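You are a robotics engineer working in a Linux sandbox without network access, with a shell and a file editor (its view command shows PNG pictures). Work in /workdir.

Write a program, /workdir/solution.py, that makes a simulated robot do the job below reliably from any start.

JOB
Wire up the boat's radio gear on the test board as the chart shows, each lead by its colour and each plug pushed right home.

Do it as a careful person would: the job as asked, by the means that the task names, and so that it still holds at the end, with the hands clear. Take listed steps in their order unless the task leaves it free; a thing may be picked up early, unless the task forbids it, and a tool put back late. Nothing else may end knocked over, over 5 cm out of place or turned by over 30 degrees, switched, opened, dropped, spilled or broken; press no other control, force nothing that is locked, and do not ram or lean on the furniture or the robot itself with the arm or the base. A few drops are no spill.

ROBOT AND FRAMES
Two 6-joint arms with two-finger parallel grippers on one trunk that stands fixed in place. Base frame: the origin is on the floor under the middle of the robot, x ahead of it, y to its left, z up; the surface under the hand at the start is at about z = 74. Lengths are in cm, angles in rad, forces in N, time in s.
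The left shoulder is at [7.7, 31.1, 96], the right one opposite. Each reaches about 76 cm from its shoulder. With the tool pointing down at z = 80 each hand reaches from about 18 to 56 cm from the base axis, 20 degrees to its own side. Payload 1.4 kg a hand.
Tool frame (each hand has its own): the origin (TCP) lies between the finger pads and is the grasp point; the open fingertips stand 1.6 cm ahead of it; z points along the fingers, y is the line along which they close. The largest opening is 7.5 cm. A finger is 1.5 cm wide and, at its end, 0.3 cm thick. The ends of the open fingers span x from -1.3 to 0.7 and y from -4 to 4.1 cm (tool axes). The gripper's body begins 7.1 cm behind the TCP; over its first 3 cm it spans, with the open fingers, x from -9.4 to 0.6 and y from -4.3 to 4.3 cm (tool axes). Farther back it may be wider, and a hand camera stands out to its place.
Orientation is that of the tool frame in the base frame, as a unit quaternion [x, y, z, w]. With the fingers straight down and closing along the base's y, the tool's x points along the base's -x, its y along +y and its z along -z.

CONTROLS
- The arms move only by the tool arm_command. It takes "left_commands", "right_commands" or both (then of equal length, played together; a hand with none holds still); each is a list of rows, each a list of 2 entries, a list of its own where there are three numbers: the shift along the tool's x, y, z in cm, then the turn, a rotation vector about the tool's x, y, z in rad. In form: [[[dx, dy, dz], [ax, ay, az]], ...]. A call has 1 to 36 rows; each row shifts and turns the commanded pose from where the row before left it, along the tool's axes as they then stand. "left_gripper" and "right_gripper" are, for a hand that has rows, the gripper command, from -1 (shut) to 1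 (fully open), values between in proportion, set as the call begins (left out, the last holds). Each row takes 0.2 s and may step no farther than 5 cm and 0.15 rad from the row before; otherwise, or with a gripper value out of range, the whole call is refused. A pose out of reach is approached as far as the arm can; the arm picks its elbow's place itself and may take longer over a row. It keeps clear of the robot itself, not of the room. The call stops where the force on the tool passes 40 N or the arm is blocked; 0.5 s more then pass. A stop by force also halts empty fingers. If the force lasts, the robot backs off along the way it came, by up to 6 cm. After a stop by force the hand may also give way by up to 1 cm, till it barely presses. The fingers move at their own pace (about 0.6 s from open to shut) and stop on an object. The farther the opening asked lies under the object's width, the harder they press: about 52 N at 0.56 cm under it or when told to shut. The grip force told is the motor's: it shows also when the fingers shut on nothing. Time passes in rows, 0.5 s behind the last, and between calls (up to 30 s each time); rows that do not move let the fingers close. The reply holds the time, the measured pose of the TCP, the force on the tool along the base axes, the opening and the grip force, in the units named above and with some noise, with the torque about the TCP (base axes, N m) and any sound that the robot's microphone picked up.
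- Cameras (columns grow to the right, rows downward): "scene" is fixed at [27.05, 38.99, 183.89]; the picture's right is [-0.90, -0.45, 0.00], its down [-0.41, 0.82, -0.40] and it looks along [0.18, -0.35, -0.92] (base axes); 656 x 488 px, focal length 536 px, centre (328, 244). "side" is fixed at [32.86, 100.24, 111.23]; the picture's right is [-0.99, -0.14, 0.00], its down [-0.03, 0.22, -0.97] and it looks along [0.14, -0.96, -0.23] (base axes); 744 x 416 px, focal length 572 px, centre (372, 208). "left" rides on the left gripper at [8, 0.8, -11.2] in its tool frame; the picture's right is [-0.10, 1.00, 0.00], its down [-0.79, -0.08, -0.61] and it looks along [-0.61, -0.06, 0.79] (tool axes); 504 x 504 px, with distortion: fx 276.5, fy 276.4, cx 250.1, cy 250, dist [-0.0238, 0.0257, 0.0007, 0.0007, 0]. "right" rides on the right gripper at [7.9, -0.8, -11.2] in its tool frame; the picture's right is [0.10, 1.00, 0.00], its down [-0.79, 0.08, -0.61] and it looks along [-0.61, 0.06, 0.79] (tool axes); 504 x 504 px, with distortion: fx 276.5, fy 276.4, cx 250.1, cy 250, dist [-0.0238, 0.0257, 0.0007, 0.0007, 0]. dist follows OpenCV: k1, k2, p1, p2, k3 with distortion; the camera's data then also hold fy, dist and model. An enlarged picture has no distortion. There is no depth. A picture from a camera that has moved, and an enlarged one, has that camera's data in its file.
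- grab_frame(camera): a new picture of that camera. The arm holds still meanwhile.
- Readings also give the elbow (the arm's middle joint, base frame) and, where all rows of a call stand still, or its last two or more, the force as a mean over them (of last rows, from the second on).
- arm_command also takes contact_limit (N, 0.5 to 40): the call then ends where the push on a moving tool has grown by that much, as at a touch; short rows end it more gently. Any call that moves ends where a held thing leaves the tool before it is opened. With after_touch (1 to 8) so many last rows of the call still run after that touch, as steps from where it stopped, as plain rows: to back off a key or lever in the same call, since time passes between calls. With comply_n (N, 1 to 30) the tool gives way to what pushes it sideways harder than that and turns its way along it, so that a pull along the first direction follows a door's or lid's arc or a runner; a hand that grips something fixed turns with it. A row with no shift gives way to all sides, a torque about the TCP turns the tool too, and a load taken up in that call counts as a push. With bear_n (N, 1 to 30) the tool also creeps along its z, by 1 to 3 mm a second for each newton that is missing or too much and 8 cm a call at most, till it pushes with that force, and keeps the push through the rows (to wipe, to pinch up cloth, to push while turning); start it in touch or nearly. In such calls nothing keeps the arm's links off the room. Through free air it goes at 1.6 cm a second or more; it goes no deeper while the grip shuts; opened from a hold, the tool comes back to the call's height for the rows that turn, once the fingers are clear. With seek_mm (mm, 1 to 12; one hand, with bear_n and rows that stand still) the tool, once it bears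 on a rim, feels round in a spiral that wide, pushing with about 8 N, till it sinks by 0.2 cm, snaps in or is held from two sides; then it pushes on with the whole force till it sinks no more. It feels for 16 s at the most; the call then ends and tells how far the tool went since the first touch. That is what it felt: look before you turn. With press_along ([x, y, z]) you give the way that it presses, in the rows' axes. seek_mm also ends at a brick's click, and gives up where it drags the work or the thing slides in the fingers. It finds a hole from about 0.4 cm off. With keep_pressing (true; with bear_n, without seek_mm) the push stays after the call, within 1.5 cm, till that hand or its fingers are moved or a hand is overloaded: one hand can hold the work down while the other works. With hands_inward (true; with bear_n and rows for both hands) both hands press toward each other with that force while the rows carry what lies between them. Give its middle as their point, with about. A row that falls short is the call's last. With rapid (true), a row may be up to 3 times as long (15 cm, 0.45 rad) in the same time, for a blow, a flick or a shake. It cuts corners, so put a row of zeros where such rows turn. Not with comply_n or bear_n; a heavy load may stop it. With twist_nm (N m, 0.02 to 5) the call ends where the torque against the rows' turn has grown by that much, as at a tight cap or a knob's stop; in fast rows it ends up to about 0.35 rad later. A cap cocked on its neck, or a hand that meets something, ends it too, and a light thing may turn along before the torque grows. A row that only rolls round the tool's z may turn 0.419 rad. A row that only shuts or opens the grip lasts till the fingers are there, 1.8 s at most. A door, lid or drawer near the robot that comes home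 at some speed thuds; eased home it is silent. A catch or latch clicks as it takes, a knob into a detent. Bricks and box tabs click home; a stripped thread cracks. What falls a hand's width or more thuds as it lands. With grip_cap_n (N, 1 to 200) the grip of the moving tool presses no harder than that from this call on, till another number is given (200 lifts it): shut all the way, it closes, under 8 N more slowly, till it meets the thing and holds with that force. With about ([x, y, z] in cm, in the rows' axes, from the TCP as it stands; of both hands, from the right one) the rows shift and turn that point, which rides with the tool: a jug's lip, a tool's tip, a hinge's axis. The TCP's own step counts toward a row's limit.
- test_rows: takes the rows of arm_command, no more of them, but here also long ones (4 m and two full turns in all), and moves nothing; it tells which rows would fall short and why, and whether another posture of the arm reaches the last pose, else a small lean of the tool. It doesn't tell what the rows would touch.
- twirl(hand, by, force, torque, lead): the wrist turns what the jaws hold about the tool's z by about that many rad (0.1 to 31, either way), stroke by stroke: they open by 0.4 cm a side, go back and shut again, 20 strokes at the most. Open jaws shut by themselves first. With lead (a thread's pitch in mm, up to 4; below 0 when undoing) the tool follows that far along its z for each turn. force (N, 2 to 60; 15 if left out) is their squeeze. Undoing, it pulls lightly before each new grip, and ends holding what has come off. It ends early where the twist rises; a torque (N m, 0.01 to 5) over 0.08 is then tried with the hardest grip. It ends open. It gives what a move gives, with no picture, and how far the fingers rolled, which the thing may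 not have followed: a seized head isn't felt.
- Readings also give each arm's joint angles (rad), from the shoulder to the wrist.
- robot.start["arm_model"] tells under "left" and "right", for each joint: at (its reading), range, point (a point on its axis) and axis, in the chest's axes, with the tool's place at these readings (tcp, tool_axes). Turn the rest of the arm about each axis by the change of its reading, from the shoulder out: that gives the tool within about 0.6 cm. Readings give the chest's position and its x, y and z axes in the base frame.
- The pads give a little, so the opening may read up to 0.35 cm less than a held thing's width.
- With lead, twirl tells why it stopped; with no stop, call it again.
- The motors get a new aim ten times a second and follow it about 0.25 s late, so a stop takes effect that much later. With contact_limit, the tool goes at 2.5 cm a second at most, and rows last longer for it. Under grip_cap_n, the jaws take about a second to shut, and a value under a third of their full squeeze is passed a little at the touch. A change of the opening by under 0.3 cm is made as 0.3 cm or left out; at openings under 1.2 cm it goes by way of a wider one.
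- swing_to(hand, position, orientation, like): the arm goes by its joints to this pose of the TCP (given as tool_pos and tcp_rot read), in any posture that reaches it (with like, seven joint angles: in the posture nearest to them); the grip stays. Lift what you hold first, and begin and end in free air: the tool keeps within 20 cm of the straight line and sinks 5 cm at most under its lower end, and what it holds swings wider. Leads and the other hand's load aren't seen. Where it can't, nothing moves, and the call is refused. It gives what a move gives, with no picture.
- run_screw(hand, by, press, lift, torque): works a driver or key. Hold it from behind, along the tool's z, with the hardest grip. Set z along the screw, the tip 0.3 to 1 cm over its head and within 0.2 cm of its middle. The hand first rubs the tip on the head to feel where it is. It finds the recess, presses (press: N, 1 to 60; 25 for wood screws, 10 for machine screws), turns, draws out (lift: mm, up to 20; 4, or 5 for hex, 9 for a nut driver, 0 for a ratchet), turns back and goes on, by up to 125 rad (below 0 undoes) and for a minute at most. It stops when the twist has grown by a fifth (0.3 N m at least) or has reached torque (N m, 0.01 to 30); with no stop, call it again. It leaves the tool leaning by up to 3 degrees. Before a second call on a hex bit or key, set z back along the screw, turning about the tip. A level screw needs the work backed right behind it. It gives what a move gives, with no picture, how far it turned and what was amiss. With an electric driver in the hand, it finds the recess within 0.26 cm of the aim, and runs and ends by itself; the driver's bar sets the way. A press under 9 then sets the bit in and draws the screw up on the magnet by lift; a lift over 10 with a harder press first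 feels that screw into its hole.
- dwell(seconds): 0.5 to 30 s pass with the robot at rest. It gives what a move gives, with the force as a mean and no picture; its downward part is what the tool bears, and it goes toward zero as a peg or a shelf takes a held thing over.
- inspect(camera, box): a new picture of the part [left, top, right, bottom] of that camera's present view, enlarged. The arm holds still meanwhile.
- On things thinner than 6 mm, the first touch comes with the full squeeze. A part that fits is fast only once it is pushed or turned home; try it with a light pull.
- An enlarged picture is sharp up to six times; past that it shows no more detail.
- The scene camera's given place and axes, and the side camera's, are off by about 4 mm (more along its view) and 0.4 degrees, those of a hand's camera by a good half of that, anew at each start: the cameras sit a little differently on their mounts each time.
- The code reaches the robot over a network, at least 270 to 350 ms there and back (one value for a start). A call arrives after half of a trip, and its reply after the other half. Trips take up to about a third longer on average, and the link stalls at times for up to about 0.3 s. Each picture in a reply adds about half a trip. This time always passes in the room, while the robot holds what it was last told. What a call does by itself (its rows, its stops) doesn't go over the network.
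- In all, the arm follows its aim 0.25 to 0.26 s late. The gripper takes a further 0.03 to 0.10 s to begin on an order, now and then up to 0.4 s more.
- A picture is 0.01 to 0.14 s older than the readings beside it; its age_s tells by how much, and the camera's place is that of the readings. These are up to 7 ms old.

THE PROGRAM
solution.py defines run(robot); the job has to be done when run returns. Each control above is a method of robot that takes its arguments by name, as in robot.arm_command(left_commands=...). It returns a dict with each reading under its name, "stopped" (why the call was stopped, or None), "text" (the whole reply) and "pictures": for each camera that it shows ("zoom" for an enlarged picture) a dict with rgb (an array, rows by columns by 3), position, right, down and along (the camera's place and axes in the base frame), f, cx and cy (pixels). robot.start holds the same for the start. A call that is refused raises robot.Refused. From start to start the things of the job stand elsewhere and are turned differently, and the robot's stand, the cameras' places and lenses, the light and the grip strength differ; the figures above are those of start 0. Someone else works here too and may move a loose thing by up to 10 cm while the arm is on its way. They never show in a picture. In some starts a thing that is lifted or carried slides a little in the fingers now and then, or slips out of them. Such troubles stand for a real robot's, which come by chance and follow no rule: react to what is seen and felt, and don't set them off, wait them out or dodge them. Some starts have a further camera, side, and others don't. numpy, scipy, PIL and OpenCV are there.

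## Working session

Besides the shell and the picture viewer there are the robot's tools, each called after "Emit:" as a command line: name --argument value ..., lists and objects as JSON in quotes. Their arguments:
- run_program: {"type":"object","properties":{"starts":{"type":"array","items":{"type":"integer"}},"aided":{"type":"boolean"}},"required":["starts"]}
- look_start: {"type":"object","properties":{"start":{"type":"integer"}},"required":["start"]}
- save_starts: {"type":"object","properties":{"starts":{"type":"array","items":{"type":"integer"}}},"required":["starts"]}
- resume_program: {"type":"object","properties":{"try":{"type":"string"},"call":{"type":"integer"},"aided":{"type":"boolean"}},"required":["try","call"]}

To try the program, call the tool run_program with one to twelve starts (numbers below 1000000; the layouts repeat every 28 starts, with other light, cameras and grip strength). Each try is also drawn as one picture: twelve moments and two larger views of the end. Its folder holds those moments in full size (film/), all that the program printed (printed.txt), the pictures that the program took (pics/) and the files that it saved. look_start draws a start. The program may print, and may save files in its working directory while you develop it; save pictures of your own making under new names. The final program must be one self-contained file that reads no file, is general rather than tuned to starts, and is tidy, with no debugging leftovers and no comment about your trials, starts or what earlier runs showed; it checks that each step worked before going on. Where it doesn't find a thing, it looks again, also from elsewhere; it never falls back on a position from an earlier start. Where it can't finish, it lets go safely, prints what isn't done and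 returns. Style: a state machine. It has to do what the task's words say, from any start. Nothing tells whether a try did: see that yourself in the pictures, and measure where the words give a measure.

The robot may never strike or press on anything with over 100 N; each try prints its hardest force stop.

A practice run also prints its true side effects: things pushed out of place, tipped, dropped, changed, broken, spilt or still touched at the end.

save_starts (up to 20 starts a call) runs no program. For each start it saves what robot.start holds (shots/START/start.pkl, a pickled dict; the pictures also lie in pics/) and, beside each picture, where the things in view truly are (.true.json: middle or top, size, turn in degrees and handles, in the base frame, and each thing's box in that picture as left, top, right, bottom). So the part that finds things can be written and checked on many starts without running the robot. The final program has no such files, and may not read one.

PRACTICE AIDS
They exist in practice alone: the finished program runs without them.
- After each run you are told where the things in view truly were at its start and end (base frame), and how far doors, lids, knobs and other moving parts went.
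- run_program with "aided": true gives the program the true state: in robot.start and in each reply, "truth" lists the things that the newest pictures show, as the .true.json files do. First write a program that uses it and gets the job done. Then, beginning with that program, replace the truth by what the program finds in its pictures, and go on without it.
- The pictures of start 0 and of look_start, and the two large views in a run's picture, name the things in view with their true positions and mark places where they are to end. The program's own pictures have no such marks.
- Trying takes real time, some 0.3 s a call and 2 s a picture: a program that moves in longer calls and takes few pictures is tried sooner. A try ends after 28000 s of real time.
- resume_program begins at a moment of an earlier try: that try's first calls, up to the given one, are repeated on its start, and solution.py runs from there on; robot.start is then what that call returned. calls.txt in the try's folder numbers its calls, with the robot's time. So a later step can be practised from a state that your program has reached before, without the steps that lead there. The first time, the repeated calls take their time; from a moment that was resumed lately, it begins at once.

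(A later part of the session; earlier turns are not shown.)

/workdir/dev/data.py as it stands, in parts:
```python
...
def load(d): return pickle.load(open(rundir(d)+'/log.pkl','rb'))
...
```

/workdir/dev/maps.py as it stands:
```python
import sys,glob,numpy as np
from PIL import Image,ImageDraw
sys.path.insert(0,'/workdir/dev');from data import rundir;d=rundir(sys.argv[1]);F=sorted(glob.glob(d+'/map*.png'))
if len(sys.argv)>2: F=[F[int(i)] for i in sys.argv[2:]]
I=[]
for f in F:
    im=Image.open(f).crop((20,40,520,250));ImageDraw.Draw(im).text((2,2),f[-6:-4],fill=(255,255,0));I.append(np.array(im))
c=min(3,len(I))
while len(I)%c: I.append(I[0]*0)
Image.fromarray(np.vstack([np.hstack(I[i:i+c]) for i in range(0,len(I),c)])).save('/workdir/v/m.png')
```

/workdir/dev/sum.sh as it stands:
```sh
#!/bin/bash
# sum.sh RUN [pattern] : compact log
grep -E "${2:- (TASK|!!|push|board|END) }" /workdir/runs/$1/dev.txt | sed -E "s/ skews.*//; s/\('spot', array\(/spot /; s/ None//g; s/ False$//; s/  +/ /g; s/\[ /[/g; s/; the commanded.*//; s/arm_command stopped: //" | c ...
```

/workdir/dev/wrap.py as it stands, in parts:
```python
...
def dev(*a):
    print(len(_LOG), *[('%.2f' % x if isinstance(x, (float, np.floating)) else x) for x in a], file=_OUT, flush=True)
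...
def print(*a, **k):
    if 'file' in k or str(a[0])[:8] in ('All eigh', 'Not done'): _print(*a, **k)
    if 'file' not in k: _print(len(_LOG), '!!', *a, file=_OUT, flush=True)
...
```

View /workdir/v/t.png

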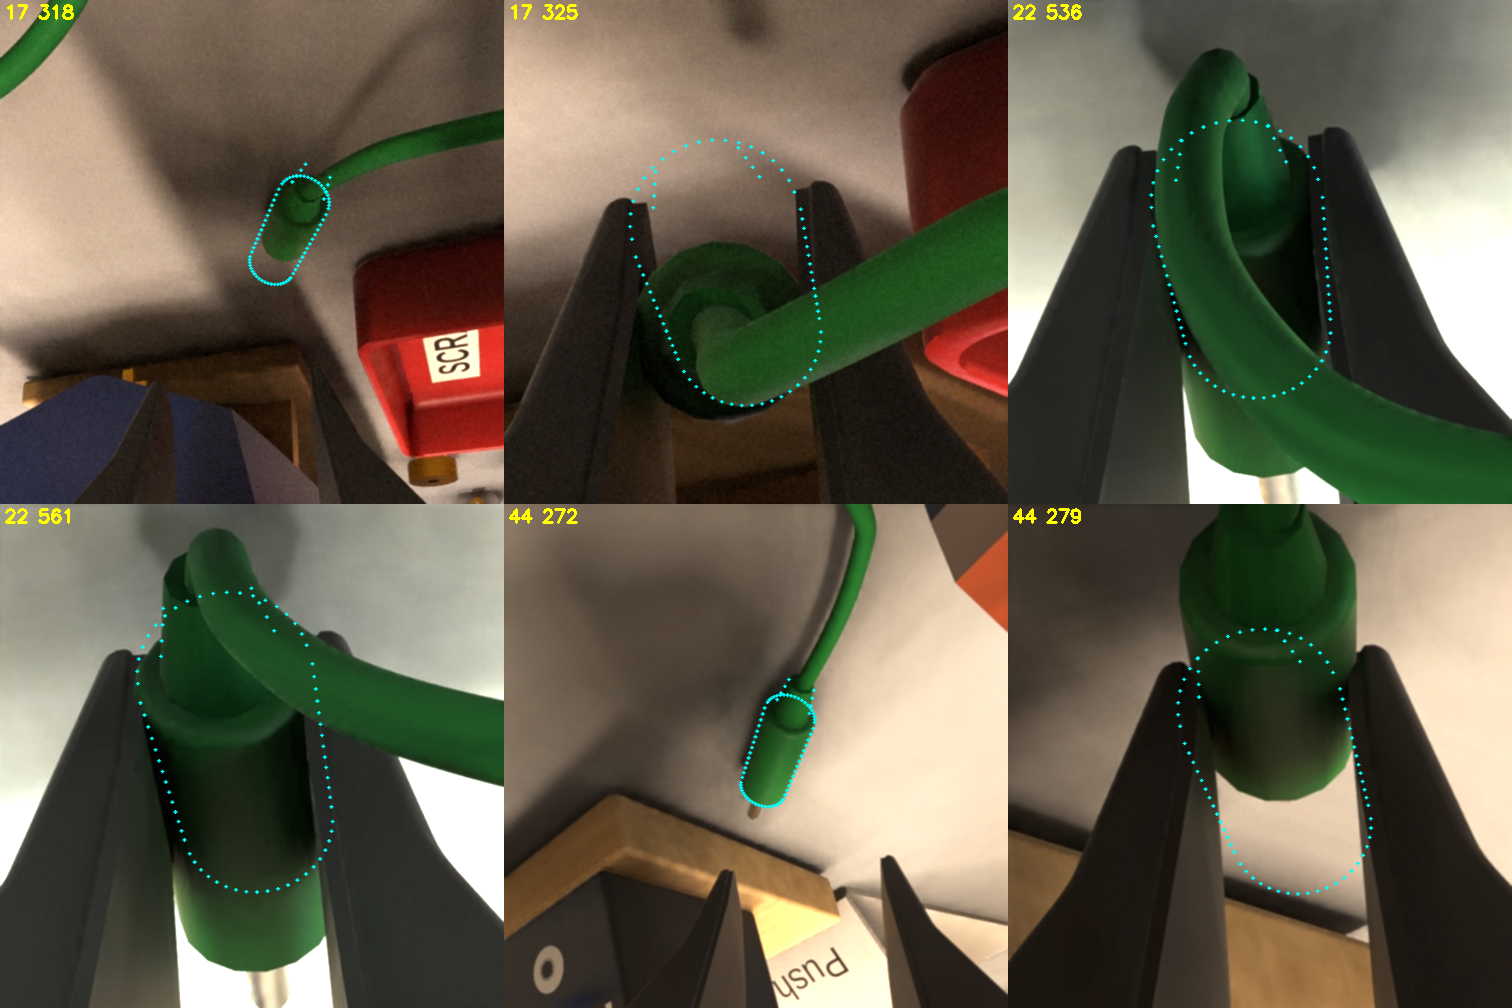

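```bash
cd /workdir; python - <<'E'
import pickle,numpy as np
L=pickle.load(open('runs/038_start27/log.pkl','rb'))
for i in (365,366,368,369):
    r=L[i][2];t=r['text'];print(i,L[i][0],r['right_tool_pos'],r['right_tcp_rot'],r['right_contact_force'],r['right_joint angles'],r['right_elbow'],'|',[l[:200] for l in t.split('\n') if not l.startswith(('left_','right_','time','chest'))])
E
grep -n "the robot" runs/03[38]*/dev.txt | cut -c1-220 | head
```

```text
365 arm_command [30.55, -23.13, 82.9] [0.249, 0.922, -0.136, 0.263] [0.1, 0.2, 1.4] [0.504, 0.031, 0.0, 2.475, 0.421, 2.138, 0.969] [8.51, -28.59, 122.42] | ["right joints allow a turn about the tool's z of: [1.047, -3.316]"]
366 arm_command [30.55, -23.2, 80.45] [0.251, 0.921, -0.138, 0.265] [0.1, -0.5, 1.8] [0.506, 0.115, 0.0, 2.517, 0.298, 2.143, 0.976] [10.38, -27.61, 122.2] | ["right joints allow a turn about the tool's z of: [1.047, 0.0]"]
368 arm_command [30.51, -23.32, 79.65] [0.243, 0.921, -0.133, 0.272] [0.0, 0.0, 1.0] [0.504, 0.127, 0.0, 2.552, 0.222, 2.143, 0.949] [10.69, -27.42, 122.2] | ["right hand out of reach, approached as far as the arm can: row 4 (row 4: the arm would meet the robot's body; short by 0.9 cm and 0.0 rad)", "right joints allow a turn about the tool's z of: [1.047, 0.0]"]
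369 arm_command [30.54, -23.31, 79.65] [0.243, 0.922, -0.132, 0.272] [-0.3, -0.1, 1.6] [0.504, 0.129, 0.0, 2.553, 0.218, 2.143, 0.948] [10.69, -27.42, 122.2] | ["right hand out of reach, approached as far as the arm can: row 1 (row 1: the arm would meet the robot's body; short by 0.6 cm and 0.035 rad)", "right joints allow a turn about the tool's z of: [1.047, 0.0]"]
```

```bash
cd /workdir; cat > /tmp/body.py <<'E'
import pickle,glob,numpy as np,sys
from scipy.spatial.transform import Rotation as R
out=[];ok=[]
for d in sorted(glob.glob('runs/03[38]_start*')):
    try:L=pickle.load(open(d+'/log.pkl','rb'))
    except Exception: continue
    for i,(n,k,r) in enumerate(L):
        if n!='arm_command':continue
        for s,sg in(('left',1),('right',-1)):
            if s+'_commands' not in k: continue
            M=R.from_quat(r[s+'_tcp_rot']).as_matrix();p=np.array(r[s+'_tool_pos'])
            cam=p+M@[8,.8*sg,-11.2];wr=p+M@[-4.4,0,-16.6]
            bad=any(l.startswith(s+' hand') and "robot's body" in l for l in r['text'].split('\n'))
            beyond=np.array([cam[0]-max(0,2.5-abs(cam[1])/5),cam[2]])-[14,85.5];m=np.linalg.norm(beyond.clip(0))
            (out if bad else ok).append((round(m,2),d[5:],i,s,cam.round(1),wr.round(1)))
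    del L
for o in out:print('BAD',*o)
for o in sorted(ok,key=lambda o:o[0])[:25]:print('ok',*o)
E
python /tmp/body.py
```

```text
BAD 5.14 033_start15 270 left [19.1 38.  86.2] [29.  35.3 95. ]
BAD 5.11 033_start15 271 left [19.  38.  86.3] [28.9 35.6 95.3]
BAD 5.01 033_start15 272 left [19.  37.6 86.1] [29.  35.5 95. ]
BAD 5.07 033_start15 273 left [19.1 37.7 85.9] [29.  35.6 94.9]
BAD 5.05 033_start15 288 left [19.  38.  86.3] [28.9 35.5 95.2]
BAD 4.98 033_start15 289 left [18.9 37.9 86.2] [28.8 35.6 95.2]
BAD 4.98 033_start15 290 left [18.9 37.8 86.1] [28.9 35.6 95.1]
BAD 4.86 033_start15 291 left [18.8 37.8 86.3] [28.8 35.6 95.1]
BAD 4.92 033_start15 292 left [18.9 37.8 86.2] [28.8 35.6 95.1]
BAD 5.33 038_start27 368 right [ 19.3 -16.8  84.4] [ 26.5 -18.7  95.7]
BAD 5.36 038_start27 369 right [ 19.4 -16.8  84.4] [ 26.5 -18.7  95.7]
BAD 5.33 038_start27 370 right [ 19.3 -16.8  84.4] [ 26.5 -18.7  95.7]
BAD 5.32 038_start27 371 right [ 19.3 -16.8  84.3] [ 26.5 -18.7  95.7]
BAD 5.25 038_start27 384 right [ 19.2 -17.   84.8] [ 26.4 -19.   96.1]
BAD 5.25 038_start27 385 right [ 19.3 -17.   84.7] [ 26.4 -19.   96.1]
BAD 5.25 038_start27 386 right [ 19.2 -17.   84.7] [ 26.4 -19.   96.1]
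BAD 5.24 038_start27 387 right [ 19.2 -17.   84.7] [ 26.4 -19.   96.1]
BAD 12.98 038_start49 396 right [ 27.  -30.   79.2] [ 26.1 -29.7  92.8]
BAD 13.05 038_start49 409 right [ 27.1 -29.8  79.1] [ 26.  -29.5  92.6]
BAD 13.1 038_start49 421 right [ 27.1 -29.7  79. ] [ 26.  -29.5  92.5]
BAD 13.1 038_start49 432 right [ 27.1 -29.7  79.1] [ 26.  -29.4  92.6]
BAD 13.09 038_start49 445 right [ 27.1 -29.7  79.1] [ 26.  -29.4  92.6]
ok 4.6 038_start27 292 right [ 18.4 -32.4  86.8] [ 28.7 -32.5  95.7]
ok 4.85 033_start11 291 right [ 18.7 -43.5  86.8] [ 27.7 -39.2  95.9]
ok 4.91 038_start17 301 left [18.5 22.7 87.6] [27.7 28.5 95.6]
ok 4.91 038_start27 403 right [ 18.8 -21.9  86.7] [ 28.8 -23.7  95.6]
ok 4.99 033_start15 293 left [18.9 37.8 86.1] [28.9 35.6 95.1]
ok 5.05 033_start7 265 left [19.9  8.5 82.8] [25.6 11.5 94.6]
ok 5.09 033_start15 274 left [19.1 37.6 85.9] [29.  35.5 94.9]
ok 5.12 038_start27 290 right [ 19.1 -32.5  83.7] [ 29.2 -32.6  92.8]
ok 5.18 038_start27 291 right [ 19.2 -32.5  83.7] [ 29.3 -32.6  92.8]
ok 5.21 038_start27 388 right [ 19.2 -17.1  84.7] [ 26.4 -19.   96. ]
ok 5.28 033_start10 407 left [19.7  7.2 88. ] [25.9  4.3 99.7]
ok 5.28 038_start17 298 left [19.3 22.6 84.3] [28.2 28.5 92.7]
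ok 5.29 038_start27 372 right [ 19.3 -16.8  84.3] [ 26.5 -18.7  95.6]
ok 5.3 038_start27 289 right [ 19.3 -32.5  85.6] [ 29.3 -32.6  94.7]
ok 5.32 033_start11 194 left [19.3 27.7 85.1] [30.4 26.4 92.9]
ok 5.32 038_start27 382 right [ 19.3 -16.7  85.3] [ 26.6 -18.9  96.5]
ok 5.34 033_start11 195 left [19.3 27.8 85.1] [30.4 26.5 92.8]
ok 5.39 038_start81 195 left [19.4 31.  85.5] [29.2 25.1 92.7]
ok 5.4 038_start17 300 left [19.4 22.6 84.3] [28.3 28.4 92.8]
ok 5.42 038_start18 464 right [ 19.2 -33.3  87. ] [ 29.5 -31.7  95.6]
ok 5.45 033_start11 289 right [ 19.4 -43.7  83.7] [ 28.4 -39.3  92.8]
ok 5.45 038_start27 401 right [ 19.5 -21.7  83.6] [ 29.3 -23.6  92.8]
ok 5.48 033_start10 176 left [18.9 27.7 88. ] [29.8 24.8 95.4]
ok 5.49 033_start11 290 right [ 19.5 -43.8  83.6] [ 28.3 -39.4  92.8]
ok 5.51 033_start11 196 left [18.8 27.8 88.1] [30.  26.6 95.7]
```

```bash
cd /workdir; cat > /tmp/dn.py <<'E'
import re,glob,numpy as np
rows=[]
for f in sorted(glob.glob('runs/03[38]_start*/dev.txt')):
    for l in open(f):
        n=lambda s:[float(x) for x in re.findall(r'-?\d+\.?\d*(?:e-?\d+)?',s)]
        if ' TASK ' in l: kind='P' if 'socket None' not in l else 'C' if not l.strip().endswith('None') else 'L';D=[]
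        if ' down ' in l and '!!' not in l and '==' not in l: D.append(n(l)[1:7])
        if ' shut ' in l: v=n(l);rows.append((f[5:16],int(v[0]),kind,len(D),D[-1],v[1:5]))
print(len(rows))
for r in rows:
    if np.hypot(*r[5][:2])>0.6 or abs(r[5][2])>0.7 or r[4][5]>13 or r[5][3]<0.05: print(*r)
print(np.percentile([r[4][5] for r in rows],[5,25,50,75,95]), np.bincount([r[3] for r in rows]))
E
python /tmp/dn.py
```

```text
305
033_start10 14 L 2 [-0.04, -0.27, -0.47, -3.1, 0.0, 13.2] [0.31, -0.19, -0.49, 1.09]
033_start10 175 L 1 [-0.25, 0.09, -0.06, -0.2, -1.5, 13.4] [-0.19, -0.44, -0.23, 1.1]
033_start10 226 P 2 [0.2, -0.22, -0.85, 1.0, 1.0, 6.2] [0.66, -0.65, -0.85, 1.13]
033_start10 275 L 2 [-0.29, 0.13, -0.56, -0.8, 0.4, 15.6] [-0.22, 0.1, -0.56, 1.12]
033_start10 373 L 1 [-0.04, -0.1, 0.25, 1.7, 1.1, 9.8] [0.52, -0.46, 0.22, 1.1]
033_start11 14 L 2 [-0.11, -0.02, -0.44, -2.0, 2.4, 13.5] [0.73, 0.05, -0.48, 1.08]
033_start12 180 P 2 [-0.01, -0.17, -0.44, -0.2, 3.4, 11.7] [0.61, -0.14, -0.47, 1.08]
033_start13 14 L 1 [-0.15, -0.03, -0.18, -0.2, -0.5, 8.9] [-0.73, -0.01, -0.2, 1.1]
033_start13 74 L 2 [-0.08, -0.08, -0.41, -1.8, -3.2, 10.3] [-0.35, 0.5, -0.45, 1.1]
033_start13 200 P 1 [0.44, 0.56, 0.54, -0.2, -0.3, -0.2] [0.43, 0.72, 0.77, 0.0]
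033_start13 217 P 1 [-0.17, -0.12, -0.31, 1.6, -0.9, 6.5] [-0.5, -0.46, -0.36, 1.09]
033_start15 14 L 2 [-0.24, 0.02, -0.4, -0.7, -3.2, 17.6] [-0.71, -0.02, -0.43, 1.1]
033_start15 42 L 2 [-0.25, 0.08, -0.44, -1.9, -1.5, 18.0] [-0.75, 0.11, -0.45, 1.1]
033_start15 69 L 2 [-0.33, -0.01, -0.54, -1.3, -3.9, 18.1] [-0.91, 0.15, -0.58, 1.1]
033_start15 176 P 2 [0.04, 0.19, -0.76, 0.5, -1.1, 5.5] [-0.31, -0.31, -0.78, 1.09]
033_start15 240 P 2 [-0.05, 0.03, -0.86, 0.3, 2.1, 7.6] [-0.15, -0.07, -0.87, 1.09]
033_start15 274 L 1 [-0.02, -0.0, 1.97, -0.8, 0.3, 2.4] [0.06, -0.02, 1.97, 0.0]
033_start15 293 L 1 [-0.13, -0.01, 2.2, 0.0, 0.1, 1.1] [-0.0, 0.04, 2.24, 0.0]
033_start15 360 L 2 [-0.1, -0.01, -0.44, -3.3, -1.1, 16.8] [0.02, 0.28, -0.48, 1.09]
033_start16 13 L 1 [-0.12, -0.09, 0.07, -1.5, -0.5, 10.8] [-0.89, -0.27, -0.01, 1.1]
033_start16 72 P 1 [0.43, -0.28, 0.05, -0.9, 0.6, 6.0] [0.56, -0.37, 0.09, 1.06]
033_start16 140 P 1 [-0.27, -0.15, -0.11, 0.3, 2.2, 9.1] [-0.96, -0.32, -0.12, 1.1]
033_start16 319 L 1 [-0.03, 0.08, 0.13, -2.7, 1.2, 13.4] [-0.21, -0.07, 0.12, 1.1]
033_start16 380 P 1 [-0.12, -0.04, -0.31, -3.7, 1.5, 12.4] [-0.83, -0.27, -0.2, 1.1]
033_start16 438 C 1 [-0.05, 0.12, 0.47, -3.7, 2.0, 18.7] [-0.67, -0.24, 0.45, 0.19]
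033_start16 468 L 2 [-0.23, 0.05, -0.58, -3.4, -1.8, 17.3] [-0.06, 0.06, -0.55, 1.1]
033_start7/ 14 L 2 [-0.15, 0.1, -0.79, -1.5, 2.5, 11.6] [-0.3, 0.07, -0.76, 1.11]
033_start7/ 247 C 1 [0.13, -0.0, -0.19, -1.5, -1.1, 10.0] [-0.61, 0.99, -0.2, 0.0]
033_start9/ 37 P 1 [0.55, 0.28, -0.04, -0.6, -0.4, 4.5] [0.68, 0.35, -0.02, 1.1]
033_start9/ 422 P 1 [-0.22, 0.01, -0.13, -9.0, -1.8, 20.6] [-0.05, 0.36, -0.12, 1.07]
038_start0/ 223 C 1 [-0.0, -0.17, -0.25, 0.3, 0.6, 6.7] [-0.52, 0.45, -0.4, 0.17]
038_start17 14 L 2 [-0.07, -0.03, -0.45, -2.2, 0.0, 12.1] [0.7, 0.03, -0.5, 1.11]
038_start17 172 L 1 [-0.17, 0.15, 0.22, -3.7, -0.6, 15.9] [-0.05, -0.22, 0.09, 1.09]
038_start17 206 L 1 [-0.04, -0.0, 0.18, 0.4, -1.0, 9.9] [-0.76, 0.42, 0.19, 1.09]
038_start17 235 L 1 [-0.14, 0.12, 0.14, -0.7, -0.1, 9.0] [-0.72, 0.44, 0.14, 1.07]
038_start17 265 P 1 [-0.09, 0.09, 0.03, -0.6, -0.6, 7.8] [-0.56, 0.26, 0.03, 1.07]
038_start17 300 C 1 [-0.15, 0.31, -0.1, -5.5, -1.6, 28.8] [0.05, 0.4, 0.01, 0.19]
038_start17 446 C 1 [-0.11, -0.0, -0.74, -1.3, 0.9, 8.6] [0.04, 0.14, -0.77, 0.55]
038_start17 461 C 1 [-0.05, -0.0, -0.87, -0.3, -1.3, 9.0] [0.11, 0.07, -0.92, 0.08]
038_start18 14 L 1 [0.44, 0.23, 0.24, -0.2, 0.3, 5.3] [0.66, 0.41, 0.15, 1.08]
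038_start19 233 P 1 [0.0, 0.04, -0.04, -1.2, 0.2, 4.3] [-0.63, 0.45, -0.1, 1.08]
038_start19 314 C 1 [-0.04, 0.16, 0.25, -2.1, 2.5, 18.4] [-1.08, -0.26, 0.22, 0.24]
038_start19 418 L 2 [0.1, -0.0, -0.93, 0.8, -0.2, 6.6] [-0.14, 0.06, -0.94, 1.11]
038_start20 13 L 1 [0.06, 0.05, -0.11, -0.9, 1.7, 6.8] [-0.78, 0.01, -0.13, 1.09]
038_start20 245 P 1 [0.26, -0.26, 0.02, -1.4, 0.3, 5.8] [0.5, -0.38, 0.08, 1.09]
038_start20 393 C 1 [0.12, -0.08, 0.54, -3.8, -2.0, 23.3] [0.29, -0.12, 0.51, 0.14]
038_start20 416 C 1 [-0.06, -0.23, 0.1, -3.4, -1.2, 15.2] [-0.22, 0.16, 0.06, 0.18]
038_start22 13 L 1 [-0.05, 0.02, 0.1, -1.5, 1.4, 10.4] [0.64, 0.05, 0.03, 1.11]
038_start22 276 P 1 [0.93, 0.08, 1.43, -0.7, -1.4, 1.7] [0.91, 0.05, 1.39, 0.0]
038_start22 295 P 1 [0.42, -0.03, 0.84, -1.1, 0.7, 1.0] [0.78, 0.02, 1.14, 0.0]
038_start22 534 P 2 [-0.05, -0.06, -0.73, -3.1, 1.6, 8.4] [0.17, 0.12, -0.71, 1.08]
038_start22 610 P 1 [0.35, -0.01, 0.48, -0.3, 1.0, 1.4] [0.86, -0.01, 0.78, 0.0]
038_start22 628 P 1 [0.53, -0.05, 1.09, 1.1, -0.2, 0.7] [0.54, -0.05, 1.07, 0.0]
038_start22 646 P 1 [0.57, -0.02, 1.07, -0.6, 0.5, 1.0] [0.55, -0.05, 1.04, 0.0]
038_start24 14 L 2 [0.18, -0.05, -0.72, 0.3, 0.3, 7.3] [0.12, -0.07, -0.74, 1.09]
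038_start24 72 P 2 [-0.13, -0.0, -0.38, -1.5, -1.6, 9.1] [-0.92, 0.39, -0.39, 1.11]
038_start24 121 P 2 [-0.03, -0.2, -0.79, -0.3, 1.4, 6.7] [0.17, -0.24, -0.82, 1.06]
038_start24 157 C 2 [0.08, 0.23, -1.42, 0.8, -2.1, 6.5] [0.06, 0.27, -1.42, 0.15]
038_start24 303 P 2 [-0.03, 0.04, -0.43, -1.9, 0.3, 7.1] [-0.3, 0.53, -0.43, 1.11]
038_start24 338 L 2 [0.27, -0.23, -0.69, -0.7, -0.2, 7.9] [0.36, -0.03, -0.72, 1.11]
038_start24 407 C 2 [-0.01, 0.11, -1.08, -1.3, -0.7, 11.1] [0.1, 0.22, -1.11, 0.14]
038_start24 483 C 1 [-0.09, 0.03, -0.4, -1.7, 0.5, 13.8] [-0.11, 0.19, -0.41, 0.14]
038_start24 508 C 1 [-0.08, -0.07, -0.01, -2.2, 1.9, 15.8] [-0.02, 0.1, -0.04, 0.15]
038_start24 534 C 1 [-0.15, 0.05, -0.17, -2.9, 1.5, 15.4] [-0.19, 0.34, -0.16, 0.15]
038_start26 15 L 2 [-0.18, 0.02, -0.4, -1.5, 1.5, 18.3] [-0.58, -0.05, -0.42, 1.1]
038_start26 73 L 1 [-0.13, -0.0, -0.07, -1.0, -0.6, 8.4] [-0.66, -0.31, -0.22, 1.1]
038_start26 255 P 1 [-0.14, 0.05, -0.29, -0.8, -1.6, 9.3] [-1.08, -0.13, -0.34, 1.06]
038_start26 414 P 1 [-0.18, -0.02, 0.2, -6.8, 0.4, 15.4] [0.05, 0.21, 0.22, 1.1]
038_start26 515 P 1 [-0.18, 0.01, -0.27, -4.5, 4.4, 16.6] [-0.12, -0.09, -0.31, 1.1]
038_start27 291 L 1 [-0.11, 0.05, -0.13, -2.1, 0.3, 13.9] [-0.04, 0.22, -0.14, 1.1]
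038_start44 13 L 1 [-0.09, -0.07, 0.02, -0.2, 0.2, 9.3] [-0.84, -0.29, -0.05, 1.09]
038_start44 137 P 1 [0.13, -0.35, -0.03, -0.5, 1.5, 7.6] [-0.59, -0.53, -0.08, 1.09]
038_start44 277 P 1 [0.84, 0.3, 0.45, -0.5, 0.7, 4.7] [0.98, 0.32, 0.54, 1.09]
038_start44 386 P 1 [-0.08, -0.01, -0.14, -7.7, 0.5, 17.4] [-0.03, -0.01, -0.11, 1.09]
038_start44 420 L 1 [0.28, -0.08, 0.11, -0.2, 1.8, 8.1] [0.76, -0.01, 0.12, 1.09]
038_start44 567 C 1 [0.14, -0.02, 0.26, -2.0, 1.2, 17.3] [0.59, 0.15, 0.28, 1.13]
038_start44 583 C 1 [-0.08, -0.06, 0.28, -2.5, -0.1, 13.6] [0.21, 0.01, 0.27, 0.12]
038_start49 13 L 1 [-0.07, 0.01, 0.14, -1.3, 0.5, 11.5] [0.7, 0.13, 0.09, 1.1]
038_start49 192 L 2 [-0.06, 0.07, -0.6, -1.7, 1.7, 13.7] [-0.01, 0.04, -0.59, 1.1]
038_start49 260 C 1 [0.02, -0.04, -0.1, -1.1, 1.9, 16.3] [-0.14, -0.29, -0.13, 0.15]
038_start49 471 P 1 [0.53, 0.24, -0.05, 0.2, -0.3, 3.5] [0.56, 0.36, -0.08, 1.1]
038_start81 71 P 1 [0.01, -0.1, -0.15, 0.3, 0.0, 5.7] [0.46, -0.39, -0.16, 1.08]
038_start81 196 L 1 [-0.14, 0.09, -0.02, -0.5, 0.5, 13.6] [0.14, 0.26, -0.14, 1.08]
[ 2.44  5.6   7.4  10.2  15.88] [  0 260  45]
```

```bash
cd /workdir; python dev/maps.py 038_start22 6 7 9 10 13 14 15 16 17; dev/sum.sh 038_start22 ' TASK green' | head -12
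```

```text
232 TASK green [-21.8 17.4] -156.00 left [20. 0. 0.] True 3.20 cost 4.58 socket spot [-18.6, 0.6]), -96) [[-3.0, 30.0, 26.0], [-22.0, 30.0, 28.0]]
265 TASK green [2. 32.6] 42.00 left [42. -7. -12.] False 3.20 cost 2.30 socket 23.20 ()
284 TASK green [1.8 32.6] 42.00 left [42. -7. -12.] False 3.20 cost 5.81 socket 23.20 ()
303 TASK green [-19.2 2.8] -90.00 left [20. -7. -12.] True 3.20 cost 9.34 socket spot [-18.6, 2. ]), -96) [[-22.0, 30.0, 28.0]]
448 TASK green [-19. 3.4] -108.00 left [35. 0. 0.] False 3.20 cost 2.50 socket 23.20 ()
510 TASK green [-6.65 22.98] -0.00 left [35. 0. 0.] False 3.20 cost 0 socket spot [-11.6, 20.2]), 48) ()
524 TASK green [-11.8 20.2] -12.00 left [35. 0. 0.] False 3.20 cost 0.35 socket 17.00 ()
537 TASK green [-14.82 19.96] -12.00 left [35. 0. 0.] False 3.20 cost 0 socket spot [-13. , 20.2]), 12) ()
549 TASK green [-11. 21.] 6.00 left [35. 0. 0.] False 3.20 cost 2.36 socket 17.00 ()
562 TASK green [-13.61 20.13] 6.00 left [35. 0. 0.] False 3.20 cost 0 socket spot [-13. , 20.2]), 12) ()
574 TASK green [-11.6 20.8] 6.00 left [35. 0. 0.] False 3.20 cost 8.32 socket 17.00 ()
587 TASK green [-14.37 20.09] 8.00 left [35. 0. 0.] False 3.20 cost 0 socket spot [-7.4, 18.8]), 12) ()
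```

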